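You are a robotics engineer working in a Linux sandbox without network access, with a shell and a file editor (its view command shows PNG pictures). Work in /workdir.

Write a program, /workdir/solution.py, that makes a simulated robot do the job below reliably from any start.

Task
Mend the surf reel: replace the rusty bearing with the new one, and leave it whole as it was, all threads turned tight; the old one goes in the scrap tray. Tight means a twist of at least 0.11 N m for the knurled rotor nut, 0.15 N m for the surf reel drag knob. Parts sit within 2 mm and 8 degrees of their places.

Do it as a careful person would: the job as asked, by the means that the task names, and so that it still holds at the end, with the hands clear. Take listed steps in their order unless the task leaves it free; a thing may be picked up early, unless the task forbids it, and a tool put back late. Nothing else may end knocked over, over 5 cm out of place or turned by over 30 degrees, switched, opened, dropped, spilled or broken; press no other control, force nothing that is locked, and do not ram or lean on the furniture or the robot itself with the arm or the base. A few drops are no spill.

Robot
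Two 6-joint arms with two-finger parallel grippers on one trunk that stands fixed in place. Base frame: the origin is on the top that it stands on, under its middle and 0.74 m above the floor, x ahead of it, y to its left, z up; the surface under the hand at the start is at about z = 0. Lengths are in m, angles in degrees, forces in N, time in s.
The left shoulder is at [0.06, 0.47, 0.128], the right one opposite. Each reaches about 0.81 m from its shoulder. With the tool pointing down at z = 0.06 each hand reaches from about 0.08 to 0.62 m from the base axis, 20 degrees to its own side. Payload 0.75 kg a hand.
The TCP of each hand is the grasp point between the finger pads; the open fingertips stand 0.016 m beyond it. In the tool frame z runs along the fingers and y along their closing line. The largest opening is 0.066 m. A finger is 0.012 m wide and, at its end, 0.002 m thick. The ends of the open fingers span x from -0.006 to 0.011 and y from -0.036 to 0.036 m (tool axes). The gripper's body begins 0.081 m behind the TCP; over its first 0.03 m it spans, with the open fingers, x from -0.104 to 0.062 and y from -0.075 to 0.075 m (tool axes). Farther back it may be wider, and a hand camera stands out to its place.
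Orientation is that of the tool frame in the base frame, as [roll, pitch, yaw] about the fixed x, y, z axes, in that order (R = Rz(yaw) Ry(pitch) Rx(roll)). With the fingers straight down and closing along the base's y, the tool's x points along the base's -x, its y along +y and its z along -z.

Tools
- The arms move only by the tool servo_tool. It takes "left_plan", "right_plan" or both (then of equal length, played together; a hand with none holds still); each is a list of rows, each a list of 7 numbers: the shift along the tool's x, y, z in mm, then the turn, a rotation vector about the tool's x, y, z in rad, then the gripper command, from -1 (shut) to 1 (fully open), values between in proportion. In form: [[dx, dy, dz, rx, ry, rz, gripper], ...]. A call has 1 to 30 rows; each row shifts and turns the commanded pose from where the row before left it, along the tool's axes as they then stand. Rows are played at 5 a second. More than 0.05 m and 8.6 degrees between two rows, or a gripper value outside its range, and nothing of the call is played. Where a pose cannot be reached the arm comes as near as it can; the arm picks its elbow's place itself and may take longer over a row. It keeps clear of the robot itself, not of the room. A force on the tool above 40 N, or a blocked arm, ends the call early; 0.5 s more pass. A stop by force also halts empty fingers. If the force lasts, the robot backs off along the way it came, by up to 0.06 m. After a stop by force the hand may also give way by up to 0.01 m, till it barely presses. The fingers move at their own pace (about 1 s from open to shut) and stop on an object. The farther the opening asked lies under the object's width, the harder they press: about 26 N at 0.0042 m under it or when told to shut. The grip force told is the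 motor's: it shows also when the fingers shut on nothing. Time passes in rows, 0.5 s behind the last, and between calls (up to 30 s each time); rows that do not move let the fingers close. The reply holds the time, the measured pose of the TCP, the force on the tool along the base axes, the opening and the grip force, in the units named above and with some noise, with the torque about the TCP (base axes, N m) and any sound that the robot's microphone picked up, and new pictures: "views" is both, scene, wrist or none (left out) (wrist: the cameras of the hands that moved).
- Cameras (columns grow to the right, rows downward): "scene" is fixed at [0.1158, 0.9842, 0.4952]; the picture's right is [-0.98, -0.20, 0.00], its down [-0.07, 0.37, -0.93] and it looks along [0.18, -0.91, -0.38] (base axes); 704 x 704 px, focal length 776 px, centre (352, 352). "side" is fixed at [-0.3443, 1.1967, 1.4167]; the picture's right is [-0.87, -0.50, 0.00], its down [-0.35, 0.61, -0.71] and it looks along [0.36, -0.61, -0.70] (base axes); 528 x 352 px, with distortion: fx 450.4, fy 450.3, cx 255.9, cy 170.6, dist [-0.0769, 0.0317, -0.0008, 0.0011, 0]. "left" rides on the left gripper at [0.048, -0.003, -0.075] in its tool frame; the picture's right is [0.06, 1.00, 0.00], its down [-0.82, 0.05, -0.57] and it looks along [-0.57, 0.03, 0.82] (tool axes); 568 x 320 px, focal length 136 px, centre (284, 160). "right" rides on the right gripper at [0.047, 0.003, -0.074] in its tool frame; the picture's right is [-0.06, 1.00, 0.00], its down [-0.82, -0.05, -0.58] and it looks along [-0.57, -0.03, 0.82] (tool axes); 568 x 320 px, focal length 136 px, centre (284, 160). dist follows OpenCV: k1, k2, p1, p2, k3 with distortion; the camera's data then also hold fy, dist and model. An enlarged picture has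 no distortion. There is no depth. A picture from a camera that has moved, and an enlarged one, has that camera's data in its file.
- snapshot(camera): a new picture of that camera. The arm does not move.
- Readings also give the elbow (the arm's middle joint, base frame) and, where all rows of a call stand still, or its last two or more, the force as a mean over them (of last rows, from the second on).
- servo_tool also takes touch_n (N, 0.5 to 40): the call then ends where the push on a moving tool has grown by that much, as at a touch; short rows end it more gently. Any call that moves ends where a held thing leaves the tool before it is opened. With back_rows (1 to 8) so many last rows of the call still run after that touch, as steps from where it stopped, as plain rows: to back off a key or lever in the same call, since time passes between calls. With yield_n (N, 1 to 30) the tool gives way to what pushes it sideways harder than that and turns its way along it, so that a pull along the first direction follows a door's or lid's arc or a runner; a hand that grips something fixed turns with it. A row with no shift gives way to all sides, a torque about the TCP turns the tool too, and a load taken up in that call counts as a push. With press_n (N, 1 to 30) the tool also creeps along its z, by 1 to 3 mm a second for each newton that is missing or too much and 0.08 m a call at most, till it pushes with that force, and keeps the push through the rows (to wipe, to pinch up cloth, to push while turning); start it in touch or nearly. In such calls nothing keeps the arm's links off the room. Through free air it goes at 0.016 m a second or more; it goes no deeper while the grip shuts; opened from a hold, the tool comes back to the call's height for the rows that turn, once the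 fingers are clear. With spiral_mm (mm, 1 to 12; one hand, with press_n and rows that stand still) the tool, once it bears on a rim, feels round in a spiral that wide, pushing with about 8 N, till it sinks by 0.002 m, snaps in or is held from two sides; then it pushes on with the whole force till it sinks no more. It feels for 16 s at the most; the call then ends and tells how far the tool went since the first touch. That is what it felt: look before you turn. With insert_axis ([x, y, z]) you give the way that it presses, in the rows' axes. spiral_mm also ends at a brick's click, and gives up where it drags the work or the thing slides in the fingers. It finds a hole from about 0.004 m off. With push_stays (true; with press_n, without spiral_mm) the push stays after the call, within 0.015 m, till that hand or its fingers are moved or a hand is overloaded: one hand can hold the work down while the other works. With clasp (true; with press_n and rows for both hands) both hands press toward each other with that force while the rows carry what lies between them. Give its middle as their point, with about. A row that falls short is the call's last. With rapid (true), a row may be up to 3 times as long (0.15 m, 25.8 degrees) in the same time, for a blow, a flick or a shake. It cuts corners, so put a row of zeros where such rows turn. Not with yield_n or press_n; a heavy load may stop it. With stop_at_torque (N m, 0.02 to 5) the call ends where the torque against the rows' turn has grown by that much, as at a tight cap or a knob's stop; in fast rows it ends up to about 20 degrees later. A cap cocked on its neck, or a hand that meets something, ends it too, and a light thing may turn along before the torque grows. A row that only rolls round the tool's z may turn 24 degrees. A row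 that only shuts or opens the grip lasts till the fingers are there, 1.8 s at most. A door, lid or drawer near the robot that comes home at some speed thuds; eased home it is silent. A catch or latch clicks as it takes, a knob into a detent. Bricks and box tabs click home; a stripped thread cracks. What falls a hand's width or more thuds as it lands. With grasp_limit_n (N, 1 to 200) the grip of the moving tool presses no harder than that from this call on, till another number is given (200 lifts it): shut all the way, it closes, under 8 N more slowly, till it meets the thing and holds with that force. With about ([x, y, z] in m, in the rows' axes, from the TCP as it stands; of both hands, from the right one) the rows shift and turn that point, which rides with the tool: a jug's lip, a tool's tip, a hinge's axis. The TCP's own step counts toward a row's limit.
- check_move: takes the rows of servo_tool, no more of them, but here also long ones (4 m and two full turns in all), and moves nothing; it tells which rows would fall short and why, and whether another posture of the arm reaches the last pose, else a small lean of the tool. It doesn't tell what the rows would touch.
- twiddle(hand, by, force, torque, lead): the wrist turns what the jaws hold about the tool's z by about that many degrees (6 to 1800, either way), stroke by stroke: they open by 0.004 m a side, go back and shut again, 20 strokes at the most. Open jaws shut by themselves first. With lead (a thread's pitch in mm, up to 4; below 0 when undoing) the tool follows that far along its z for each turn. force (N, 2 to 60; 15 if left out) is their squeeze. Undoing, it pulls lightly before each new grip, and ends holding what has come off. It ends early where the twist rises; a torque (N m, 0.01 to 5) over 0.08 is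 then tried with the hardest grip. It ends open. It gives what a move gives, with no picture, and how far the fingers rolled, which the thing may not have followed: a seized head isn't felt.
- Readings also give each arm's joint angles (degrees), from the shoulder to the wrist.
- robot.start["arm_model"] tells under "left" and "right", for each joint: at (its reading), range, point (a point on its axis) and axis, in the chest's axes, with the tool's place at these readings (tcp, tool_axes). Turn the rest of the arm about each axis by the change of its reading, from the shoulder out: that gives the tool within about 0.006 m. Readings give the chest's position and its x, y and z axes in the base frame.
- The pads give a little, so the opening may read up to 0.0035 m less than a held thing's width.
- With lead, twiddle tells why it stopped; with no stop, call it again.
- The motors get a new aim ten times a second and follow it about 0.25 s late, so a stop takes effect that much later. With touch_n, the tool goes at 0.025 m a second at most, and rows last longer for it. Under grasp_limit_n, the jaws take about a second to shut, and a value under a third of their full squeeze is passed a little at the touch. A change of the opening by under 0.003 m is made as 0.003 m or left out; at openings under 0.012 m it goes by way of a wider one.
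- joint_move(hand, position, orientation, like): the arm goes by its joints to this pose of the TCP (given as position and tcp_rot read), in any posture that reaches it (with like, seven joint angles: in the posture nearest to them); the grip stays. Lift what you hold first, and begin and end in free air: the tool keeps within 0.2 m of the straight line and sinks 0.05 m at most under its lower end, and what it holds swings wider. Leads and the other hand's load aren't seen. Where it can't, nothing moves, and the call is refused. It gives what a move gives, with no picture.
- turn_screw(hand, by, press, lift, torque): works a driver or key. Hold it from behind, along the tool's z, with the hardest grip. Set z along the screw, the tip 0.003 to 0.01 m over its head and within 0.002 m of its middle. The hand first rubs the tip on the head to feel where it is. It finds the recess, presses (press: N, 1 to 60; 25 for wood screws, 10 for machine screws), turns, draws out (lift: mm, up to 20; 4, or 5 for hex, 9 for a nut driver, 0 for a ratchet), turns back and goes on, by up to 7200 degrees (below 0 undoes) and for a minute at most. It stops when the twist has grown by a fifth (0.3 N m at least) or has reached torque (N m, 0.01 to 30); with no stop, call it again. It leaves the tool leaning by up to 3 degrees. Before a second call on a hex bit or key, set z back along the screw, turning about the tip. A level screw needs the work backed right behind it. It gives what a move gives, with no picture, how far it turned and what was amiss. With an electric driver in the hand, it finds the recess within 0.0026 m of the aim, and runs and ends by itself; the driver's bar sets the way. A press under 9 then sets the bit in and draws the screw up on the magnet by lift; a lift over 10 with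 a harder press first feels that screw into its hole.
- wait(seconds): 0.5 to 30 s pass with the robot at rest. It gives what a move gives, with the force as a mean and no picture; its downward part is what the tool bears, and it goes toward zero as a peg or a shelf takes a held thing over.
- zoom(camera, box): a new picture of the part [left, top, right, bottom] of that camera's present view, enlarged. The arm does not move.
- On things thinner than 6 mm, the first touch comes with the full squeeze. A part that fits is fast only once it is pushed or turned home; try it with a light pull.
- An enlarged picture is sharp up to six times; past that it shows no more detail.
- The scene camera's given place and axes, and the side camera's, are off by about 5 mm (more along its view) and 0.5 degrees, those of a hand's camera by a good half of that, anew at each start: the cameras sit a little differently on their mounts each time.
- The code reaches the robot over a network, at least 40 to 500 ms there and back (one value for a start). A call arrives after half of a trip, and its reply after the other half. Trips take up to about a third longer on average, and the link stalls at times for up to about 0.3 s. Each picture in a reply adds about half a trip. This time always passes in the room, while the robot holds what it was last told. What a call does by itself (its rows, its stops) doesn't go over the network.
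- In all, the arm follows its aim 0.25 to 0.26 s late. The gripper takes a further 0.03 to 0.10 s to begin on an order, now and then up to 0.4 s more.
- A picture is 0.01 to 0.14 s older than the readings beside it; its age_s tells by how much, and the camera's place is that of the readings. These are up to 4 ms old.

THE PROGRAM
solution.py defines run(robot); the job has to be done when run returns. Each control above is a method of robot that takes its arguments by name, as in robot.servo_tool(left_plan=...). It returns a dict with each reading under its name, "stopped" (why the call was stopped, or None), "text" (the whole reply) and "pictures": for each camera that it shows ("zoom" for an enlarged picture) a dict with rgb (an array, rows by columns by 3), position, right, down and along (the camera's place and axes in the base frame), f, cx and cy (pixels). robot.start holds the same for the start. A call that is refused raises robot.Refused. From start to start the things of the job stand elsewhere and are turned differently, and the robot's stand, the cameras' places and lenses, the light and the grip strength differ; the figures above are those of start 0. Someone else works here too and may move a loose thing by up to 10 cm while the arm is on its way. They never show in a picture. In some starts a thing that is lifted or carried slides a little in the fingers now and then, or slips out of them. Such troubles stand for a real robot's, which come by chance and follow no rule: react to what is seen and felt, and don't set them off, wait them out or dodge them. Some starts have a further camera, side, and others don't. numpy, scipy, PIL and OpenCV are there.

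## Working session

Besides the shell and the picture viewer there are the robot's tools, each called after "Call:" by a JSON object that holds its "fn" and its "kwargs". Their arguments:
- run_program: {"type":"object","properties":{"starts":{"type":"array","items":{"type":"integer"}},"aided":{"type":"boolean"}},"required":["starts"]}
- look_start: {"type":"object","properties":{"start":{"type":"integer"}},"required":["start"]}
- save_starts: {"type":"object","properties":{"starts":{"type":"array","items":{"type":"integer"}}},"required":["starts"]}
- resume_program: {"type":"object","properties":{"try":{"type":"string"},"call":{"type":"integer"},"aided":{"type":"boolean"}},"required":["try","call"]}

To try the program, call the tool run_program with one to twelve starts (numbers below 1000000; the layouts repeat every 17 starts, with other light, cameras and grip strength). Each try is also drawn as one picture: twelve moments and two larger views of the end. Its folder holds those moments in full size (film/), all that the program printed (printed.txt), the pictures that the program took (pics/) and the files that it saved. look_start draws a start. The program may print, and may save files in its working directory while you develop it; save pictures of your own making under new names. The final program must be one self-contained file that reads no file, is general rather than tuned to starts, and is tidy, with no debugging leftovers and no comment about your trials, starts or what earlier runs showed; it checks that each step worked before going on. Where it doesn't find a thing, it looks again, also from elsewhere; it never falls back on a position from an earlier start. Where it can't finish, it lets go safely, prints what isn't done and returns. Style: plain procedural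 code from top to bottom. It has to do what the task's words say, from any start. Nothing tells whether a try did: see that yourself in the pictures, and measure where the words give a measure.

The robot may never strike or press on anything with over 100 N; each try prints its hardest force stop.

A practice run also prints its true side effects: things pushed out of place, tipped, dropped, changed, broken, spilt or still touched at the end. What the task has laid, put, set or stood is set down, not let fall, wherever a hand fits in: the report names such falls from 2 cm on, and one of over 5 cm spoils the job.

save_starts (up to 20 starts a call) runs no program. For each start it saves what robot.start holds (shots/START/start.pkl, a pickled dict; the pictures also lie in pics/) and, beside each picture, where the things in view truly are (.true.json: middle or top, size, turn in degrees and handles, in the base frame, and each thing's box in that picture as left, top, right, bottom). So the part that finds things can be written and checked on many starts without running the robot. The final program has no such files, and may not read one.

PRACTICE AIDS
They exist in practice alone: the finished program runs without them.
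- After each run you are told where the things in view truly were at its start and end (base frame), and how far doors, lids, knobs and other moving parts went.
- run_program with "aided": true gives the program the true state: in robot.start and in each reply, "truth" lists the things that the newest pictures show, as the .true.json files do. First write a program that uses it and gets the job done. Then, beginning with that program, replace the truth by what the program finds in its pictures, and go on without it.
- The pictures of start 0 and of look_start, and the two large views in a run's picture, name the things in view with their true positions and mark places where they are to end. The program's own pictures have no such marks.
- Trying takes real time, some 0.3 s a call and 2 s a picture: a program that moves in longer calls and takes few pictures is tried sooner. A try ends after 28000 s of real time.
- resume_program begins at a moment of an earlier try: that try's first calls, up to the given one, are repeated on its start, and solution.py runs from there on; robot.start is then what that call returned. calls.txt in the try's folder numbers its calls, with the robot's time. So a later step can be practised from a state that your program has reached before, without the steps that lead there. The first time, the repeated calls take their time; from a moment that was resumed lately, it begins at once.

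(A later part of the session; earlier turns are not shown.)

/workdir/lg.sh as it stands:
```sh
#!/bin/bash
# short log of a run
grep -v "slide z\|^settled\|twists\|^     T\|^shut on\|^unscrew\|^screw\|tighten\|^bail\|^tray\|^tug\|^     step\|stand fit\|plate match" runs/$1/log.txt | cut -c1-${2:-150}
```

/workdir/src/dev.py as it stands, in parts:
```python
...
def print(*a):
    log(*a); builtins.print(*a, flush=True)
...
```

```bash
cd /workdir && cat src/g_look.py
```

```text
# ---------------------------------------------------------------- finding things

LOOKOUT = 0.205    # the TCP's height for a look at the shaft


def new_job(robot):
    right, left = new_hand(robot, 'right'), new_hand(robot, 'left')
    job = SimpleNamespace(right=right, left=left, active=left, worker=right, parts=reel_parts(), stand=None, tray=None,
                          axis=None, axis_marks=[], bail=None, handover=None,
                          to_tall=np.zeros(MAP.shape[:2]), to_clutter=None)
    job.parts.new.state = 'lost'
    return job


def park(job, hand):
    travel(job, hand, frame([0.3, hand.pivots[1, 1], HIGH], downward(0)))


def viewpoint(hand, middle, height):
    """The place nearest to above the middle where the hand is at ease."""
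    shoulder, side = hand.pivots[1] * [1, 1, 0], np.sign(hand.pivots[1, 1])
    out = np.array([max(middle[0], 0.16), side * np.clip(side * middle[1], -0.15, 0.7), 0]) - shoulder
    return shoulder + out * np.clip(np.linalg.norm(out), 0.22, 0.49) / np.linalg.norm(out) + height * UP


def search(job, hand, near, sight, name):
    """Look for something from above, first where it is expected and then farther round."""
    for middle in near * [1, 1, 0] + np.r_[np.zeros((1, 3)), 0.17 * circle(6), 0.32 * circle(10)]:
        eye = viewpoint(hand, middle, TRAVEL)
        if middle[0] < 0 or np.linalg.norm((eye - middle)[:2]) > 0.3:
            continue
        eye[2] = HIGH if on_map(job.to_tall, eye) < 0.13 else TRAVEL
        for turn in (0, 120, -120):
            try:
                travel(job, hand, frame(eye, downward(heading(eye - hand.pivots[1]) + turn)))
            except Setback:
                if hand.load and not holding(hand):
                    raise
                continue
            found = sight(look(hand, middle + 0.14 * circle(8) if job.stand is not None else None), middle)
            if found is not None:
                return found
    raise GiveUp('the %s is not to be found' % name)


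def prepare(job, hand):
    """Open the hand and find how its camera sits."""
    set_width(hand, FULL_WIDTH)
    fits = []
    for across in (0.37, 0.3, 0.44):
        travel(job, hand, frame([0.3, np.sign(hand.pivots[1, 1]) * across, HIGH], downward(0)))
        fits.append(fit_mount(hand))
        share, hand.mount = max(fits, key=lambda fit: fit[0])
        if share > 0.93:
            break
    if share < 0.7:
        raise GiveUp('the %s camera does not show the fingers' % hand.name)


def sight_stand(job, hand, rough, yaws):
    """A view of the stand from above, and the camera's pose in the stand's frame."""
    tops = [reel_top_outline()] if job.parts.knob.state == 'reel' else []
    for turn in (180, 90, -90, 0):
        goal = frame(viewpoint(hand, carry(rough, [0.05, 0, 0]), 0.26), downward(heading(rough[:3, 0]) + turn))
        travel(job, hand, goal)
        settle(hand, goal, 4 * MM, 6 * MM, 2)
        view, camera = first_sight(hand, rough, yaws, tops)
        if camera is not None:
            return view, camera
    raise Setback('the %s hand cannot make out the stand' % hand.name)


def employ(job, hand):
    """Make this the hand that moves, with the other one out of the way."""
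    if job.active is not hand:
        park(job, job.active)
        job.active = hand
        set_width(hand, FULL_WIDTH)
    if job.stand is not None and not hand.located:
        prepare(job, hand)
        view, camera = sight_stand(job, hand, job.stand, [heading(job.stand[:3, 0])])
        if not adopt(hand, view, job.stand @ camera):
            raise Setback('the %s hand does not know where it is' % hand.name)
        log('offsets', hand.name, np.degrees(hand.offsets).round(2))  # DEV


def to_lookout(job, turn=0):
    hand = job.worker
    employ(job, hand)
    goal = frame(job.axis + LOOKOUT * UP, downward(working_yaw(job, hand) + turn))
    travel(job, hand, goal)
    settle(hand, goal, 1.2 * MM, 2 * MM, 1)


def find_reel(job):
    """Find the stand, choose the hand that works at it and correct that hand's pose there."""
    job.stand, job.left.located = None, False
    employ(job, job.right)
    prepare(job, job.right)
    rough = frame(search(job, job.right, np.array([0.26, -0.08, 0]), reel_in, 'reel'))
    seen = [(job.right, *sight_stand(job, job.right, rough, range(0, 360, 4)))]
    stand = place_stand(*seen[0])
    if stretch(job.right, frame(stand[:3, 3] + 0.225 * UP, downward(0))) > REACH:
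        employ(job, job.left)
        prepare(job, job.left)
        seen.append((job.left, *sight_stand(job, job.left, stand, [heading(stand[:3, 0])])))
        stand = place_stand(*seen[1])
    for hand, view, camera in seen:
        adopt(hand, view, stand @ camera)
        log('offsets', hand.name, np.degrees(hand.offsets).round(2))  # DEV
    job.stand, job.axis, job.worker = stand, stand[:3, 3], seen[-1][0]
    for part in vars(job.parts).values():
        part.place = job.axis + part.seat * UP
    for _ in range(2):
        to_lookout(job)
        if not locate(job.worker, stand):
            raise Setback('the stand is not where it seemed to be')
    log('stand', stand[:3, 3], heading(stand[:3, 0]), job.worker.name, np.degrees(job.worker.offsets).round(2))  # DEV


def without_known(job, view, part):
    """The view with NaN where it shows the fingers or anything known but the part."""
    known, plate, tray = np.zeros((3, *view.rgb.shape[:2]), np.uint8)
    for obstacle in obstacles(job, part)[1:]:
        paint(known, view, corners_of(obstacle, 2 * MM), 1)
    for finger in np.split(finger_points(job.active.width), 2):
        paint(known, view, carry(view.tool, finger[:, None] + 1.5 * MM * circle(4)).reshape(-1, 3), 1)
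    paint(plate, view, corners_of(plate_block(job), 5 * MM), 1)
    if job.tray is not None:
        paint(tray, view, corners_of(block(job.tray, TRAY_HALF, 0, TRAY_FLOOR), 0), 1)
    grey = (plate > 0) & tinted(view.rgb, 'grey')
    if grey.any():
        known |= grey & (view.rgb[..., 1] < 1.5 * np.percentile(view.rgb[grey][:, 1], 25))
    known |= tray & tinted(view.rgb, 'red')
    rgb, wood = view.rgb.copy(), tinted(view.rgb, 'wood')
    if wood.any():
        shade = rgb[..., 1] / np.median(rgb[wood][:, 1])
        rgb[wood & ((shade > 1.5) | (shade < 0.53) & (part is job.parts.old))] = 128    # rust and glints have the table's hue
    rgb[known > 0] = np.nan
    return SimpleNamespace(**{**vars(view), 'rgb': rgb})


def floor_at(job, places):
    return np.where(distance_to(plate_block(job), places) <= 0, PLATE_TOP, TRAY_FLOOR * in_tray(job, places))


def loose_part_in(job, part, view, middle, radius):
    """Where on the table, the plate or the tray the picture shows the part, and how it lies if toppled; or None."""
    places = grid_round(middle * [1, 1, 0], radius, 2 * MM)
    places[:, 2] = floor_at(job, places)
    free = np.linalg.norm((places - job.axis)[:, :2], axis=1) > 0.025
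    for other in part_blocks(job, part):
        free &= (distance_to(other, places) > -0.5 * other.radius) | (other.top > 0.08)
    seen = measure(view, part, places[free], depth=2 * MM, least=0.6)
    if seen:
        return seen.place, None
    for speck in specks(without_known(job, view, part), part, places[free]):
        close = look(job.active, around(part, speck, 25 * MM))
        seen = measure(close, part, grid_round(speck, 14 * MM, 1.5 * MM), depth=2 * MM, least=0.6)
        if seen:
            return seen.place, None
        found = part.handled and fit_toppled(without_known(job, close, part), part, speck)
        if found:
            return found
    return None


def survey(job):
    """Look all round from above the reel, for bare table, the tray and the new bearing."""
    hand, new, bare = job.worker, job.parts.new, np.zeros(MAP.shape[:2], bool)
    ahead = heading(job.axis - hand.pivots[1])
    for turn in range(150, -151, -50):
        move(hand, frame(job.axis + TRAVEL * UP, downward(ahead + turn)))
        view = look(hand)
        bare |= bare_cells(view)
        if job.tray is None:
            job.tray = tray_in(view, job.axis)
        if new.state == 'lost':
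            found = loose_part_in(job, new, view, job.axis, 0.3)
            if found:
                new.state, (new.place, new.lie) = 'table', found
    draw_map(job, bare)
    if job.tray is None:
        job.tray = search(job, hand, job.axis, tray_in, 'scrap tray')
    if new.state == 'lost':
        find_on_table(job, new)
    draw_map(job, bare)
    job.handover = handover_spot(job)
    log('handover', job.handover)  # DEV


def find_on_table(job, part):
    if job.active.load is None and job.active.located:
        employ(job, min((job.active, job.right, job.left), key=lambda hand: max(
            np.linalg.norm((part.place - hand.pivots[1])[:2]), 0.62)))
    set_width(job.active, FULL_WIDTH)
    part.place, part.lie = search(job, job.active, part.place,
                                  lambda view, middle: loose_part_in(job, part, view, middle, 0.15), part.name)
    part.state, part.wound, part.stray, part.yaw = 'table', 0, True, None
    log('FOUND', part.name, part.place, part.lie)  # DEV


def inspect(job, hand, part, places):
    """Measure the part among the places, and which way it faces where that matters; False if it isn't there."""
    if part.lie and part.lie.tilt:
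        view = without_known(job, look(hand, around(part, part.place, 35 * MM)), part)
        found = fit_toppled(view, part, part.place, part.lie)
        part.place, part.lie = found or (part.place, None)
        return bool(found)
    view = look(hand, np.vstack([around(part, corner, 4 * MM) for corner in (places.min(0), places.max(0))]))
    seen = measure(view, part, places)
    if seen is None:
        return False
    part.place = seen.place
    if part is job.parts.knob:
        part.yaw = wing_heading(view, part.place)
    if part is job.parts.rotor:
        bail = bail_heading(look(hand, part.place + BAIL_HEIGHT * UP + 0.06 * circle(8)), part.place)
        part.yaw = part.yaw if bail is None else bail - 90
        return part.yaw is not None
    return True


def look_at_shaft(job, part):
    """Whether the part is on the shaft, at whatever height."""
    places = grid_round(job.axis, 2 * MM, 1 * MM, np.arange(part.seat - 3 * MM, part.gate + 3 * MM, 2 * MM))
    for turn in (0, 30):
        to_lookout(job, turn)
        if inspect(job, job.worker, part, places):
            return True
    return False


def whereabouts(job, part):
    """Find a part again that is not where it was."""
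    near = part.place
    if near[2] > 0.05 and np.linalg.norm((near - job.axis)[:2]) < 0.03:
        employ(job, job.worker)
        set_width(job.worker, part.opening)
        if look_at_shaft(job, part):
            part.state = 'reel'
            return
    find_on_table(job, part)
```

```bash
cd /workdir && cat src/h_work.py
```

```text
# ---------------------------------------------------------------- handling

WRIST_END = 165    # degrees
FLAT = 12 * MM     # parts lower than this are taken with the fingertips on the table


def shut(hand, part, place):
    """Grip the part that stands at the place."""
    set_width(hand, 0)
    show('shut on ' + part.name, hand)  # DEV
    if abs(hand.width - (part.girth if part.lie else part.width)) > (3 if part.lie else 2) * MM:
        set_width(hand, part.opening)
        raise Setback('the fingers did not close on the ' + part.name)
    hand.load, hand.span, part.handled = part, hand.width, True
    hand.hold = inverse(tool_pose(hand)) @ frame(place, downward(tool_yaw(hand)))


def let_go(hand):
    part, hand.load = hand.load, None
    set_width(hand, part.opening)


def rise(hand, height, stride=8 * MM):
    pose = tool_pose(hand)
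    if height > pose[2, 3]:
        move(hand, shifted(pose, (height - pose[2, 3]) * UP), stride)


def foot_of(hand):
    return carry(tool_pose(hand), hand.hold[:3, 3])


def plan_pick(job, part, taker, least=6 * MM):
    """The most useful way in which one of the hands can take the part from the table, or None."""
    hands = (taker, job.left if taker is job.right else job.right)
    if part.lie:
        plans = (plan_righting(job, hand, part, least, enough) for enough in (60, 0) for hand in hands)
    else:
        plans = (plan_grip(job, hand, part, part.place, leans, least) for leans in ((0,), LEANS) for hand in hands)
    return next(filter(None, plans), None)


def make_room(job, part, place):
    """Move the nearest other part away from a place where the hands need room for this one; False if there is none."""
    for other in sorted(vars(job.parts).values(), key=lambda other: np.linalg.norm(other.place - place)):
        if (other is not part and other.state == 'table' and not in_tray(job, other.place)
                and np.linalg.norm(other.place - place) < 0.12 + other.radius and plan_pick(job, other, job.worker)):
            persist(job, shift_aside, other)
            return True
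    return False


def shift_aside(job, part):
    pick_up(job, part, job.worker)
    put_aside(job, part, job.worker)


def way_to_pick(job, part, taker):
    """A plan for taking the part: failing the usual grip, the knob by its rim, with neighbours moved away, or with little room."""
    for least in (6 * MM,) * 4 + (3 * MM, 0):
        plan = plan_pick(job, part, taker, least)
        if not plan and part is job.parts.knob and not part.lie:
            part.lie = SimpleNamespace(tilt=0, way=0)
            plan = plan_pick(job, part, taker, least)
            part.lie = plan and part.lie
        if plan:
            return plan
        part.stray = True
        if least > 3 * MM:
            make_room(job, part, part.place)
    raise GiveUp('the hands have no room for the ' + part.name)


def pick_up(job, part, taker):
    """Take a part from the table; a toppled one so that it is more upright when it is put down."""
    plan = way_to_pick(job, part, taker)
    hand, pose = plan.hand, plan.pose()
    least = min(room_for(job, hand, part, pose), 6 * MM) - 3 * MM
    log('PICK', part.name, hand.name, part.place, round(heading(pose[:3, 1]) - 90), np.degrees(pose[:2, 2]).round(), room_for(job, hand, part, pose), part.lie)  # DEV
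    employ(job, hand)
    set_width(hand, part.opening)
    travel(job, hand, hover(part, pose))
    settle(hand, hover(part, pose), 2 * MM, 3 * MM, 1.2)
    if not inspect(job, hand, part, grid_round(part.place, 15 * MM, 1.5 * MM, np.array([-4, 0, 4]) * MM)):
        part.state = 'lost'
        raise Setback('the %s is not where it was' % part.name)
    change, pose = gap(pose, plan.pose()), plan.pose()
    if np.linalg.norm(change[3:]) > np.radians(20) or room_for(job, hand, part, pose) < least:
        raise Setback('the %s has to be taken another way' % part.name)
    settle(hand, hover(part, pose), 1.2 * MM, 4 * MM, 1.2)
    flat = part.height < FLAT and not part.lie
    near = shifted(pose, (4.5 if flat else 5 if part.lie else 0) * MM * UP)
    move(hand, near, 6 * MM)
    settle(hand, near, 0.6 * MM, 1.2 * MM, 1)
    if flat or part.lie:
        slide(hand, shifted(pose, -(9 if flat else 1) * MM * UP))
        relax(hand)
    if flat:
        part.place = np.r_[part.place[:2], carry(tool_pose(hand), [[-1.5 * MM, 0, TOUCH], [8.3 * MM, 0, TOUCH]])[:, 2].min()]
    shut(hand, part, part.place)
    if part.lie:
        hand.hold, part.yaw = inverse(plan.release) @ frame(np.zeros(3), downward(0)), None
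    part.state, part.leaning = 'held', plan.leaning
    part.facing = None if part.yaw is None else part.yaw - tool_yaw(hand)
    rise(hand, tool_pose(hand)[2, 3] + 10 * MM, 5 * MM)


def set_down(job, part, spot, pose):
    """Lower the held part till it stands, let go and see that it stays."""
    hand, above = job.active, shifted(pose, 22 * MM * UP)
    log('SET DOWN', part.name, hand.name, spot)  # DEV
    travel(job, hand, above)
    settle(hand, above, 2 * MM, 3 * MM, 1)
    landed = not slide(hand, shifted(pose, -14 * MM * UP), 2 * MM)
    relax(hand)
    if not landed or foot_of(hand)[2] > spot[2] + 13 * MM:
        job.to_clutter = np.minimum(job.to_clutter, np.linalg.norm(MAP - spot, axis=-1) - part.radius)
        raise Setback('the %s did not come to stand on the table' % part.name)
    toppled = bool(part.lie)
    part.state, part.place, part.stray, part.lie = 'table', np.r_[foot_of(hand)[:2], spot[2]], False, None
    part.yaw = None if part.yaw is None else tool_yaw(hand) + part.facing
    let_go(hand)
    move(hand, shifted(hover(part, tool_pose(hand)), 10 * MM * toppled * UP), 7 * MM)
    if toppled or not inspect(job, hand, part, grid_round(part.place, 12 * MM, 1.5 * MM, np.array([-4, 0, 4]) * MM)):
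        part.state = 'lost'
        find_on_table(job, part)


def put_aside(job, part, taker):
    """Set the held part down where the taker can get it; failing that, anywhere, and clear a place between the hands."""
    hand = job.active
    taker = hand if part.lie else taker
    found = free_spot(job, hand, part, taker)
    if found:
        set_down(job, part, *found)
    elif hand is taker:
        raise GiveUp('there is no room on the table for the ' + part.name)
    else:
        put_aside(job, part, hand)
        if not make_room(job, part, job.axis if job.handover is None else job.handover):
            raise GiveUp('the hands have no place to hand over the ' + part.name)


def take_upright(job, part, taker):
    """Get the part into the taker's hand, handing it over by way of the table if need be."""
    for _ in range(6):
        if part.state == 'table':
            pick_up(job, part, taker)
        if job.active is taker and not part.leaning:
            return
        put_aside(job, part, taker)
    raise Setback('the %s cannot be taken upright' % part.name)


# ---------------------------------------------------------------- work at the shaft

def thread_foot(part):
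    return part.seat + np.clip(part.thread - part.wound, 0, part.thread) / 360 * part.pitch


def grip_on_shaft(job, part):
    """Look at the part on the shaft and take hold of it."""
    hand = job.worker
    employ(job, hand)
    set_width(hand, part.opening)
    if not look_at_shaft(job, part):
        part.state = 'lost'
        raise Setback('the %s is not on the shaft' % part.name)
    if part.first_height is None:
        part.first_height = part.place[2]
        if part not in (job.parts.washer, job.parts.spool):
            job.axis_marks.append(part.place * [1, 1, 0])
            job.axis = np.mean(job.axis_marks, 0)
        if part is job.parts.old:
            job.parts.new.first_height = part.first_height
    height = part.place[2] - part.first_height + part.seat
    part.place = job.axis + (thread_foot(part) if abs(height - thread_foot(part)) < 3 * MM else height) * UP
    pose = grip_pose(part, part.place, fitting_yaw(part, working_yaw(job, hand)))
    move(hand, shifted(pose, (min(LOOKOUT, pose[2, 3] + part.height + 4 * MM - part.hold) - pose[2, 3]) * UP), 10 * MM)
    settle(hand, shifted(pose, (tool_pose(hand)[2, 3] - pose[2, 3]) * UP), 1 * MM, 3 * MM, 1)
    move(hand, shifted(pose, 1 * MM * UP), 5 * MM)
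    settle(hand, pose, 0.6 * MM, 0.8 * MM, tries=6)
    shut(hand, part, part.place)
    part.facing = None if part.yaw is None else part.yaw - tool_yaw(hand)


def turn_part(hand, part, degrees, **options):
    """Turn the held part along its thread; False if the twist ended it early."""
    before, start = thread_foot(part), wrist_angle(hand)
    part.wound += degrees
    sink, part.wound = before - thread_foot(part), part.wound - degrees
    whole = roll(hand, degrees, sink, **options)
    part.wound += wrist_angle(hand) - start
    return whole


def grip_anew(job, part, sense):
    """Open, wind the wrist back against the sense of the turning, and shut again."""
    hand, period = job.worker, 10 if part.yaw is None else 180
    let_go(hand)
    back = (WRIST_END + 2 + sense * wrist_angle(hand)) // period * period
    if back > 0:
        roll(hand, -sense * back)
    part.place = job.axis + thread_foot(part) * UP
    settle(hand, grip_pose(part, part.place, tool_yaw(hand)), 1.2 * MM, 1.5 * MM, 1.2, 10)
    shut(hand, part, part.place)


def comes_free(hand):
    """A light pull tells whether the part is off its thread."""
    before, sent, way = tool_pose(hand), hand.sent, hand.way
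    slide(hand, shifted(before, 12 * MM * UP), 2 * MM, 7, 7 * MM)
    show('tug %.1f' % ((tool_pose(hand)[2, 3] - before[2, 3]) / MM), hand)  # DEV
    if tool_pose(hand)[2, 3] - before[2, 3] > 3.5 * MM:
        return True
    hand.way = way
    command(hand, [sent])
    return False


def unscrew(job, part):
    hand = job.worker
    while not (part.wound < 0 and comes_free(hand)):
        if part.wound < -1100:
            part.wound = 0
            raise Setback('the %s does not come off its thread' % part.name)
        if wrist_angle(hand) < 60 - WRIST_END:
            grip_anew(job, part, -1)
        turn_part(hand, part, -WRIST_END - wrist_angle(hand))
        show('unscrew %.0f' % part.wound, hand)  # DEV
    part.wound = 0


def lift_off(job, part):
    """Take the part off the shaft."""
    hand = job.worker
    grip_on_shaft(job, part)
    if part.thread:
        unscrew(job, part)
    if part in (job.parts.old, job.parts.new):
        clear = shifted(tool_pose(hand), max(part.gate + 5 * MM - foot_of(hand)[2], 4 * MM) * UP)
        if not slide(hand, clear, 2.5 * MM, 15, 15 * MM, wiggle=23):
            raise Setback('the %s is stuck' % part.name)
    for _ in range(3):
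        rise(hand, tool_pose(hand)[2, 3] + SHAFT_TOP + 12 * MM - foot_of(hand)[2], 5 * MM)
        if foot_of(hand)[2] > SHAFT_TOP + 5 * MM:
            part.state, part.leaning, part.misfit = 'held', False, False
            return
    raise Setback('the %s does not come off the shaft' % part.name)


def measure_hold(hand, part):
    """See how the part sits in the fingers."""
    view = look(hand, around(part, foot_of(hand), 8 * MM) if part.radius < 0.04 else foot_of(hand) + part.face[1] * UP + 0.032 * circle(8))
    if part.width < part.radius:    # the fingers hide all but the near rim, which tells little of its height
        seen = measure(view, part, foot_of(hand) + np.outer(np.arange(-8, 8, 0.5) * MM, view.tool[:3, 0]), 1 * MM, None, 0.14)
    else:
        places = grid_round(foot_of(hand), 6 * MM, 1 * MM, np.arange(-6, 5, 2) * MM)
        seen = measure(view, part, places, 2 * MM, view.tool[:3, 1], 0.3)
    if seen is None or abs(seen.tilt) > 4.5:
        raise Setback('the %s sits askew in the fingers' % part.name)
    foot = carry(inverse(view.tool), seen.place)
    log('hold', part.name, (foot / MM).round(1), 'expected', (hand.hold[:3, 3] / MM).round(1), 'tilt', round(seen.tilt, 1))  # DEV
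    if abs(foot[0] - part.ahead) > 4 * MM:
        raise Setback('the %s has slid in the fingers' % part.name)
    hand.hold = frame(foot)


def goes_on(job, part):
    """Whether the part that has been lowered on what it fits on has gone over it; a thread is started."""
    hand = job.worker
    depth = part.gate - foot_of(hand)[2]
    log('gate', part.name, (foot_of(hand) - job.axis) / MM)  # DEV
    if part.thread and depth > (-1.5 if part is job.parts.knob else 2) * MM:
        relax(hand)
        part.state, part.wound = 'reel', 0
        turn_part(hand, part, min(120, WRIST_END - wrist_angle(hand)), stop_at_torque=0.2)
        if depth < 2 * MM and comes_free(hand):
            part.state = 'held'
        return part.state == 'reel'
    if part is job.parts.new and -1 * MM < depth < 2 * MM:
        slide(hand, shifted(tool_pose(hand), -7 * MM * UP), 1.5 * MM, 8, wiggle=23)
    return foot_of(hand)[2] < part.gate - 2 * MM


def thread_on(job, part):
    """Put the held part over the shaft and lower it as far as it goes without screwing."""
    hand = job.worker
    yaw = job.bail - part.facing if part is job.parts.rotor else working_yaw(job, hand)

    def over_axis(height, offset=0.0):
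        return frame(job.axis + offset + height * UP, downward(yaw)) @ frame(-hand.hold[:3, 3])

    travel(job, hand, over_axis(SHAFT_TOP + 15 * MM))
    measure_hold(hand, part)
    settle(hand, over_axis(SHAFT_TOP + 7 * MM), 0.8 * MM)
    if part.gate < SHAFT_TOP and not slide(hand, over_axis(part.gate + 5 * MM), 4 * MM, 7, 6 * MM):
        raise Setback('the %s does not go over the shaft' % part.name)
    for offset in np.r_[np.zeros((2, 3)), 1 * MM * circle(4), 1.8 * MM * circle(6)]:
        above = over_axis(part.gate + 3.5 * MM, offset)
        if settle(hand, above, 0.35 * MM, 2 * MM, tries=10) or settle(hand, above, 0.7 * MM, 2 * MM, 1.2):
            log('above', part.name, offset / MM, (foot_of(hand) - job.axis) / MM)  # DEV
            dip(hand, foot_of(hand)[2] - part.gate + 6 * MM)
            if goes_on(job, part):
                break
            relax(hand)
        rise(hand, over_axis(part.gate + 6 * MM)[2, 3], 3 * MM)
        move(hand, over_axis(part.gate + 6 * MM, offset), 3 * MM)
        measure_hold(hand, part)
    else:
        raise Setback('the %s does not go on' % part.name)
    part.state = 'reel'
    if not part.thread:
        down = shifted(tool_pose(hand), (part.seat - 6 * MM - foot_of(hand)[2]) * UP)
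        if part is job.parts.new:
            slide(hand, down, 2.5 * MM, 8, 6 * MM, wiggle=23)
        else:
            slide(hand, down, 2.5 * MM, 6)
        part.place = foot_of(hand)
        relax(hand)
        let_go(hand)
    log('down', part.name, (foot_of(hand) - job.axis) / MM)  # DEV


def press_home(job, part):
    """Press the bearing down on its seat with both fingertips."""
    hand = job.worker
    rise(hand, part.place[2] + part.height + TIP + 10 * MM)
    set_width(hand, 17 * MM)

    def tips_at(height):
        return frame(job.axis + height * UP, downward(working_yaw(job, hand))) @ frame([-PAD_MIDDLE, 0, -TIP])

    travel(job, hand, tips_at(part.place[2] + part.height + 6 * MM))
    settle(hand, tips_at(part.place[2] + part.height + 5 * MM), 0.6 * MM)
    slide(hand, tips_at(part.seat + part.height - 12 * MM), 2 * MM, 14, 9 * MM)
    part.place = job.axis + (tool_pose(hand)[2, 3] - TOUCH - part.height) * UP
    log('pressed', part.place / MM)  # DEV
    relax(hand)
    rise(hand, LOOKOUT)
    set_width(hand, part.opening)


def twist_felt(hand, rests):
    """The twist about the shaft: just after a turn, or the mean of what stays over some rests."""
    twists = [] if rests else [hand.reply[hand.name + '_ft_torque'][2]]
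    for _ in range(rests):
        play(hand, still(hand))
        twists.append(hand.reply[hand.name + '_ft_torque'][2])
    log('      twists', twists)  # DEV
    return np.mean(twists)


def screw_on(job, part):
    """Run the part down its thread, then tighten it step by step, feeling the twist beyond the wrist's own drag."""
    hand, drags, strained, wary = job.worker, [0.04], 0, 0
    if hand.load is None:
        grip_on_shaft(job, part)
    else:
        grip_anew(job, part, 1)
    while part.wound < part.thread + 720:
        if wrist_angle(hand) > WRIST_END - 15:
            grip_anew(job, part, 1)
        free_run = min(WRIST_END - wrist_angle(hand), part.thread - 150 - part.wound)
        if wary <= 0 and free_run > 15:
            if turn_part(hand, part, free_run, stop_at_torque=0.16):
                drags.append(twist_felt(hand, 2))
                show('screw %.0f' % part.wound, hand)  # DEV
                continue
            wary = 20
        step = 3.5 if wary > 0 else 12
        turn_part(hand, part, step)
        twist, wary = twist_felt(hand, 0) - np.median(drags), wary - step
        if twist > 0.06:
            twist = twist_felt(hand, 3) - np.median(drags)
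        log('   tighten %.0f: %.3f' % (part.wound, twist), 'drag %.3f' % np.median(drags), 'z %.1f' % (tool_pose(hand)[2, 3] / MM))  # DEV
        if twist > 0.05:
            strained, wary = strained + step, 16
        if twist > part.tight * (1.4 if strained < 100 else 1.15):
            let_go(hand)
            return
    part.misfit = True
    raise Setback('the %s does not get tight' % part.name)


def check_seated(job, part):
    if not look_at_shaft(job, part):
        part.state = 'lost'
        raise Setback('the %s is not on the shaft' % part.name)
    part.misfit = abs(part.place[2] - part.first_height) > (3 if part.radius < 25 * MM else 2) * MM
    log('SEATED', part.name, (part.place - job.axis) / MM, part.first_height / MM, part.yaw, part.wound)  # DEV
    if part.misfit:
        raise Setback('the %s does not sit as it did' % part.name)


# ---------------------------------------------------------------- the job

def take_off(job, part):
    if part.state == 'reel':
        lift_off(job, part)
    if part.state == 'held':
        put_aside(job, part, job.worker)


def scrap(job, part):
    """Take the part off the reel and lay it in the scrap tray."""
    if part.state == 'reel':
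        lift_off(job, part)
    for _ in range(3):
        if part.state == 'table' and in_tray(job, part.place):
            return
        nearer = min((job.right, job.left), key=lambda hand: np.linalg.norm(job.tray[:3, 3] - hand.pivots[1]))
        if part.state == 'table':
            pick_up(job, part, nearer)
        hand = job.active
        plan = plan_release(job, hand, part, job.tray[:3, 3] + TRAY_FLOOR * UP, (0, -15, 15), 6 * MM)
        if plan:
            job.tray = search(job, hand, job.tray[:3, 3], tray_in, 'scrap tray')
            plan = plan_release(job, hand, part, job.tray[:3, 3] + TRAY_FLOOR * UP, (0, -15, 15), 6 * MM)
        if plan:
            set_down(job, part, job.tray[:3, 3] + TRAY_FLOOR * UP, plan[0])
            job.tray = search(job, hand, job.tray[:3, 3], tray_in, 'scrap tray')
        else:
            put_aside(job, part, nearer)
    raise Setback('the %s is not in the tray' % part.name)


def put_on(job, part):
    if part.state == 'reel' and part.misfit:
        take_off(job, part)
    if part.state != 'reel':
        take_upright(job, part, job.worker)
        thread_on(job, part)
    if part.thread:
        screw_on(job, part)
    if part is job.parts.new:
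        press_home(job, part)
    rise(job.worker, LOOKOUT)
    check_seated(job, part)


def note_bail(job, part):
    """See how the rotor stands before the nut can take it round."""
    if not look_at_shaft(job, part):
        raise Setback('the bail is not to be seen')
    job.bail = part.yaw


def square_up(job, part):
    """Turn the rotor so that its bail stands as it did."""
    for _ in range(4):
        check_seated(job, part)
        if abs(wrapped(part.yaw - job.bail)) < 3.5:
            return
        grip_on_shaft(job, part)
        roll(job.worker, wrapped(part.yaw - job.bail))
        relax(job.worker)
        let_go(job.worker)
        rise(job.worker, LOOKOUT)
    raise Setback('the bail does not stand as it did')


def clear_hand(job):
    """After a setback: leave on the reel what is on the reel, set down what is held, and lift the hand."""
    hand, part = job.active, job.active.load
    if part and not holding(hand):
        part.state, part.place = 'lost', foot_of(hand)
    if part and part.state != 'held':
        hand.load = None
        relax(hand)
        set_width(hand, part.opening)
    withdraw(hand, TRAVEL)
    if hand.load:
        put_aside(job, part, job.worker)


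def persist(job, step, *part):
    for attempt in range(8):
        try:
            if attempt:
                clear_hand(job)
            if part and part[0].state == 'lost':
                whereabouts(job, *part)
            return step(job, *part)
        except Setback as setback:
            print('Trying again:', setback)
    raise GiveUp('it went wrong too often')


def run(robot):
    dev_start(robot)  # DEV
    job = new_job(robot)
    parts = job.parts
    steps = ([('find the reel', find_reel), ('look round', survey)]
             + [('take off the ' + part.name, take_off, part) for part in (parts.knob, parts.spool, parts.washer)]
             + [('look at the bail', note_bail, parts.rotor)]
             + [('take off the ' + part.name, take_off, part) for part in (parts.nut, parts.rotor)]
             + [('scrap the rusty bearing', scrap, parts.old)]
             + [('put on the ' + part.name, put_on, part) for part in (parts.new, parts.rotor, parts.nut)]
             + [('square up the rotor', square_up, parts.rotor)]
             + [('put on the ' + part.name, put_on, part) for part in (parts.washer, parts.spool, parts.knob)])
    try:
        while steps:
            dev_step(job, steps[0][0])  # DEV
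            persist(job, *steps[0][1:])
            steps.pop(0)
        print('The reel is mended.')
    except GiveUp as reason:
        print('Giving up: %s. Not done: %s.' % (reason, ', '.join(step[0] for step in steps)))
    dev_step(job, 'end')  # DEV
    for _ in range(3):
        try:
            clear_hand(job)
            park(job, job.active)
            return
        except (Setback, GiveUp) as reason:
            print('While clearing the hand:', reason)
```

```bash
cd /workdir && ls runs | tail -8; ./lg.sh 042_start12 170 | grep -v "^mount\|^offsets\|^reel\|^no " | head -120
```

```text
041_start4
041_start6
042_start1
042_start12
042_start16
042_start3
042_start6
042_start7
=== find the reel   t=0 real=0 view=0
stand [ 0.2377 -0.0772  0.    ] -1.277547051067752 right [-0.51  0.17 -0.4   1.74  1.08  0.51]
=== look round   t=30 real=21 view=6
measure new bearing 8 like 1.00 share 0.56 [191.6  -2.8  -0.7] 0.0
measure new bearing 26 like 1.00 share 0.86 [193.1   0.5  -1.3] 0.0
handover [ 0.15 -0.03  0.  ]
=== take off the drag knob   t=56 real=46 view=28
measure drag knob 29 like 0.86 share 0.69 [237.8 -77.6 159.3] 0.0
NOT settled [ 0.6 -0.6 -0.3] [-0.3  0.4 -0.4]
DROP drag knob ([0.307, -0.25, 0.01], 147)
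measure drag knob 30 like 0.31 share 0.25 [ 215.7 -105.1    6.9] 0.0
toppled drag knob tint 0.97 wood 0.03 clear 1.00 [ 305.8 -251.     0. ] [147. 111.]
FOUND drag knob [ 0.3058 -0.251   0.    ] namespace(tilt=147, way=np.float64(110.7))
PICK drag knob right [ 0.3058 -0.251   0.    ] -266 [ -9. -14.] 0.006814302080356306 namespace(tilt=147, way=np.float64(110.7))
toppled drag knob tint 0.98 wood 0.02 clear 1.00 [ 305.3 -250.5   -0.5] [147.  88.]
Trying again: the drag knob has to be taken another way
PICK drag knob right [ 0.3053 -0.2505 -0.0005] -118 [-29. -31.] 0.0070215288565067015 namespace(tilt=147, way=np.float64(88.2))
toppled drag knob tint 0.72 wood 0.28 clear 0.97 [ 299.6 -254.9   -5.2] [147. 135.]
Trying again: the drag knob has to be taken another way
PICK drag knob right [ 0.2996 -0.2549 -0.0052] -199 [30.  4.] 0.020006601605389952 namespace(tilt=147, way=np.float64(135.0))
toppled drag knob tint 0.99 wood 0.01 clear 1.00 [ 306.2 -247.3   -2.8] [147.  92.]
Trying again: the drag knob has to be taken another way
PICK drag knob right [ 0.3062 -0.2473 -0.0028] -123 [-34. -24.] 0.00922333734169246 namespace(tilt=147, way=np.float64(92.10000000000001))
toppled drag knob tint 0.72 wood 0.28 clear 0.98 [ 299.6 -254.4   -4.7] [147. 130.]
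Trying again: the drag knob has to be taken another way
PICK drag knob right [ 0.2996 -0.2544 -0.0047] -205 [31.  1.] 0.007271958932015038 namespace(tilt=147, way=np.float64(129.60000000000002))
toppled drag knob tint 0.99 wood 0.01 clear 1.00 [ 306.2 -247.3   -2.7] [147.  86.]
Trying again: the drag knob has to be taken another way
PICK drag knob right [ 0.3062 -0.2473 -0.0027] -129 [-37. -25.] 0.006652910949291005 namespace(tilt=147, way=np.float64(86.40000000000002))
toppled drag knob tint 0.84 wood 0.16 clear 0.87 [ 300.8 -255.2   -1.7] [147.  98.]
SET DOWN drag knob right [ 0.36 -0.29  0.  ]
STOPPED t 299.4 p [ 384.6 -243.7   89.4] tilt [-19.5 -34.4] yaw 60.4 F [-1.4, -3.1, -0.1] T [-0.06, -0.01, -0.01] w 0.0058 0.0 stopped in row 8 (right hand): the held thi
Trying again: stopped in row 8 (right hand): the held thing left the tool; the commanded pose is now the measured one
measure drag knob 38 like 0.27 share 0.25 [ 340.  -108.8    7.3] 0.0
toppled drag knob tint 0.96 wood 0.04 clear 1.00 [ 343.1 -303.4   -1. ] [147.  81.]
FOUND drag knob [ 0.3431 -0.3034 -0.001 ] namespace(tilt=147, way=np.float64(80.7))
PICK drag knob right [ 0.3431 -0.3034 -0.001 ] 72 [-14. -31.] 0.01656452446633522 namespace(tilt=147, way=np.float64(80.7))
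toppled drag knob tint 0.96 wood 0.04 clear 1.00 [ 344.5 -304.9   -2.4] [147.  84.]
SET DOWN drag knob right [ 0.36 -0.29  0.  ]
measure drag knob 41 like 0.86 share 0.85 [ 357.9 -301.8    0.1] 0.0
FOUND drag knob [ 0.3579 -0.3018  0.0001] None
PICK drag knob right [ 0.3579 -0.3018  0.0001] 90 [0. 0.] 0.09495535278474168 None
measure drag knob 42 like 0.77 share 0.65 [ 358.2 -301.2   -1.3] 0.0
Trying again: the drag knob has to be taken another way
PICK drag knob right [ 0.3582 -0.3012 -0.0013] -197 [0. 0.] 0.096062889351866 None
measure drag knob 43 like 0.88 share 0.65 [ 356.9 -302.    -1.8] 0.0
SET DOWN drag knob right [ 0.33 -0.24  0.  ]
measure drag knob 44 like 0.87 share 0.77 [ 329.7 -240.4   -1.1] 0.0
RIGHTED drag knob ([0.331, -0.243, 0.009], 0)
=== take off the spool   t=403 real=294 view=44
measure spool 45 like 0.99 share 0.99 [237.8 -77.  117.7] 0.0
NOT settled [ 1.2 -1.1  0.8] [0.2 0.3 0.2]
DROP spool ([0.248, -0.196, 0.024], 180)
toppled spool tint 0.91 wood 0.09 clear 1.00 [ 247.1 -194.1    0.5] [180.  -8.]
FOUND spool [ 0.2471 -0.1941  0.0005] namespace(tilt=180, way=np.float64(-0.0))
PICK spool right [ 0.2471 -0.1941  0.0005] -30 [-29.  17.] 0.0266264818241615 namespace(tilt=180, way=np.float64(-0.0))
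toppled spool tint 0.99 wood 0.01 clear 1.00 [ 244.9 -195.     0.5] [180.  23.]
SET DOWN spool right [ 0.31 -0.33  0.  ]
toppled spool tint 0.59 wood 0.13 clear 1.00 [ 320.9 -328.8   -1. ] [ 92. 103.]
FOUND spool [ 0.3209 -0.3288 -0.001 ] namespace(tilt=92, way=np.float64(103.05))
PICK spool right [ 0.3209 -0.3288 -0.001 ] -258 [ -8. -36.] 0.009175943210557154 namespace(tilt=92, way=np.float64(103.05))
toppled spool tint 0.61 wood 0.10 clear 1.00 [ 318.2 -328.9   -1.5] [ 92. 101.]
SET DOWN spool right [ 0.31 -0.33  0.  ]
measure spool 52 like 0.99 share 0.86 [ 313.2 -329.4   -0.9] 0.0
FOUND spool [ 0.3132 -0.3294 -0.0009] None
PICK spool right [ 0.3132 -0.3294 -0.0009] 90 [0. 0.] 0.05699545584347089 None
measure spool 53 like 0.93 share 0.99 [ 312.6 -328.3   -0.2] 0.0
SET DOWN spool right [ 0.25 -0.21  0.  ]
measure spool 54 like 0.99 share 0.98 [ 251.3 -209.9   -0. ] 0.0
RIGHTED spool ([0.253, -0.212, 0.024], 0)
=== take off the shim washer   t=595 real=443 view=54
measure shim washer 55 like 0.44 share 0.66 [237.2 -77.5 137.2] 0.0
DROP shim washer None
measure shim washer 56 like 0.68 share 0.94 [ 290.8 -226.5   -0.5] 0.0
FOUND shim washer [ 0.2908 -0.2265 -0.0005] None
=== look at the bail   t=634 real=473 view=56
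measure rotor 57 like 0.73 share 0.98 [237.8 -77.3  82.1] 0.0
=== take off the rotor nut   t=639 real=477 view=58
measure rotor nut 59 like 0.82 share 0.69 [237.9 -77.5 124.5] 0.0
DROP rotor nut ([0.346, -0.214, 0.005], 180)
measure rotor nut 60 like 0.61 share 0.69 [ 345.1 -213.9    0.4] 0.0
FOUND rotor nut [ 0.3451 -0.2139  0.0004] None
=== take off the rotor   t=748 real=558 view=60
measure rotor 61 like 0.99 share 0.98 [237.7 -77.2  82.1] 0.0
DROP rotor ([0.418, -0.409, 0.038], 93)
toppled rotor tint 0.44 wood 0.18 clear 0.98 [ 414.3 -405.1   -3.6] [ 93. 306.]
FOUND rotor [ 0.4143 -0.4051 -0.0036] namespace(tilt=93, way=np.float64(305.84999999999997))
PICK rotor right [ 0.4143 -0.4051 -0.0036] -54 [-2.  3.] 0.044999998062849045 namespace(tilt=93, way=np.float64(305.84999999999997))
toppled rotor tint 0.53 wood 0.15 clear 1.00 [ 417.3 -403.8   -4.7] [ 93. 310.]
NOT settled [-1.4 -0.9 -2.1] [-0.1  0.8  0.3]
SET DOWN rotor right [ 0.36 -0.4   0.  ]
STOPPED t 820.9 p [ 292.3 -412.6   82.2] tilt [46.1 13.2] yaw 14.2 F [0.2, -0.1, 0.7] T [-0.04, 0.04, 0.03] w 0.0472 29.9  []
Trying again: row 1 steps farther than a row can; nothing moved
STOPPED t 821.8 p [ 290.  -412.6   81.3] tilt [45.7 13.9] yaw 16.3 F [1.8, 0.6, 0.7] T [0.0, 0.07, -0.08] w 0.0472 29.7  ["right hand out of reach, approached as far as t
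Trying again: the arm fell short
STOPPED t 822.6 p [ 289.8 -412.5   81.2] tilt [45.7 13.8] yaw 16.4 F [0.8, -0.1, 0.4] T [-0.02, 0.03, -0.07] w 0.0472 29.7  ["right hand out of reach, approached as far a
Trying again: the arm fell short
STOPPED t 823.5 p [ 289.7 -412.5   81.1] tilt [45.7 13.8] yaw 16.4 F [0.4, 0.9, 0.0] T [-0.07, 0.03, 0.01] w 0.0472 30.0  ["right hand out of reach, approached as far as 
Trying again: the arm fell short
STOPPED t 824.3 p [ 289.6 -412.5   80.9] tilt [45.7 13.8] yaw 16.4 F [1.8, 0.4, -0.5] T [-0.03, 0.06, 0.0] w 0.0472 30.0  ["right hand out of reach, approached as far as 
Trying again: the arm fell short
STOPPED t 825.1 p [ 289.5 -412.5   80.8] tilt [45.7 13.8] yaw 16.4 F [0.5, -0.1, 0.4] T [-0.08, 0.03, 0.0] w 0.0472 29.9  ["right hand out of reach, approached as far as 
Trying again: the arm fell short
STOPPED t 825.9 p [ 289.3 -412.3   80.6] tilt [45.7 13.9] yaw 16.5 F [1.4, 0.5, -0.4] T [-0.02, 0.04, -0.03] w 0.0472 29.7  ["right hand out of reach, approached as far a
Trying again: the arm fell short
STOPPED t 826.7 p [ 289.2 -412.3   80.5] tilt [45.7 13.9] yaw 16.5 F [-0.2, -0.5, -1.0] T [-0.03, 0.01, -0.01] w 0.0472 28.8  ["right hand out of reach, approached as far
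Trying again: the arm fell short
NOT RIGHTED rotor it went wrong too often
=== scrap the rusty bearing   t=827 real=619 view=65
STOPPED t 828.4 p [ 289.1 -412.8   80.2] tilt [45.6 13.8] yaw 16.4 F [1.0, 0.0, 0.2] T [-0.07, -0.03, -0.03] w 0.0472 29.9  ["right hand out of reach, approached as far a
Trying again: the arm fell short
STOPPED t 831.2 p [ 288.5 -409.3   83.9] tilt [45.9 14.4] yaw 17.0 F [1.7, 0.6, -1.1] T [0.02, -0.05, 0.02] w 0.0533 0.1  ["right hand out of reach, approached as far as 
Trying again: the arm fell short
STOPPED t 832.0 p [ 288.5 -409.3   83.9] tilt [45.9 14.4] yaw 17.1 F [0.5, -1.0, -0.7] T [0.06, -0.06, 0.03] w 0.0533 0.0  ["right hand out of reach, approached as far as
Trying again: the arm fell short
STOPPED t 832.8 p [ 288.5 -409.3   83.9] tilt [45.9 14.4] yaw 17.1 F [0.6, -1.1, -1.2] T [0.08, -0.07, 0.03] w 0.0533 0.0  ["right hand out of reach, approached as far as
Trying again: the arm fell short
STOPPED t 833.6 p [ 288.5 -409.3   83.9] tilt [45.9 14.4] yaw 17.1 F [1.8, -0.1, -1.3] T [0.04, -0.05, 0.02] w 0.0533 0.1  ["right hand out of reach, approached as far as
Trying again: the arm fell short
STOPPED t 834.5 p [ 288.6 -409.3   84.1] tilt [45.9 14.4] yaw 17.1 F [1.4, -0.9, -1.4] T [0.08, -0.04, 0.01] w 0.0533 0.0  ["right hand out of reach, approached as far as
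```

```bash
cd /workdir && ls runs/042_start12; grep -n "STOPPED t 82[01]" runs/042_start12/log.txt | cut -c1-600; awk '$0 ~ /81[0-9]\.|82[0-2]\./' runs/042_start12/calls.txt | tail -14 | cut -c1-700; python3 -c "
import pickle,numpy as np
s=pickle.load(open('shots/12/start.pkl','rb'))
m=s['arm_model']['right']
for k in m: print(k, np.round(m[k],3).tolist())
"
```

```text
calls.txt
film
film.png
fits
log.txt
map.png
pics
printed.txt
solution.py
views
403:STOPPED t 820.9 p [ 292.3 -412.6   82.2] tilt [46.1 13.2] yaw 14.2 F [0.2, -0.1, 0.7] T [-0.04, 0.04, 0.03] w 0.0472 29.9  []
405:STOPPED t 821.8 p [ 290.  -412.6   81.3] tilt [45.7 13.9] yaw 16.3 F [1.8, 0.6, 0.7] T [0.0, 0.07, -0.08] w 0.0472 29.7  ["right hand out of reach, approached as far as the arm can: row 1 (row 1: the arm would meet the robot's body; short by 0.014 m and 0.0 degrees)"]
534 811.0 s servo_tool
535 812.5 s servo_tool
536 814.3 s servo_tool
537 818.1 s servo_tool
538 820.9 s servo_tool
539 821.8 s servo_tool
540 822.6 s servo_tool
at [50.1, 9.34, 0.0, 58.53, -0.04, 112.91, 49.85]
range [[-175.0, 175.0], [-104.0, 70.0], [0.0, 0.0], [2.0, 178.0], [-175.0, 175.0], [-105.0, 126.0], [-175.0, 175.0]]
point [[0.06, -0.47, -0.048], [0.06, -0.47, 0.0], [0.06, -0.47, 0.0], [0.129, -0.388, 0.286], [0.248, -0.246, 0.362], [0.307, -0.174, 0.399], [0.306, -0.176, 0.295]]
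axis [[0.0, 0.0, 1.0], [-0.767, 0.642, 0.0], [0.0, 0.0, 0.0], [-0.767, 0.642, 0.0], [0.594, 0.711, 0.377], [-0.767, 0.642, -0.001], [-0.008, -0.011, -1.0]]Traceback (most recent call last):
  File "<string>", line 5, in <module>
    for k in m: print(k, np.round(m[k],3).tolist())
                         ~~~~~~~~^^^^^^^^
    return _wrapfunc(a, 'round', decimals=decimals, out=out)
    return _wrapit(obj, method, *args, **kwds)
    result = getattr(arr, method)(*args, **kwds)
numpy._core._exceptions._UFuncOutputCastingError: Cannot cast ufunc 'multiply' output from dtype('float64') to dtype('bool') with casting rule 'same_kind'
```

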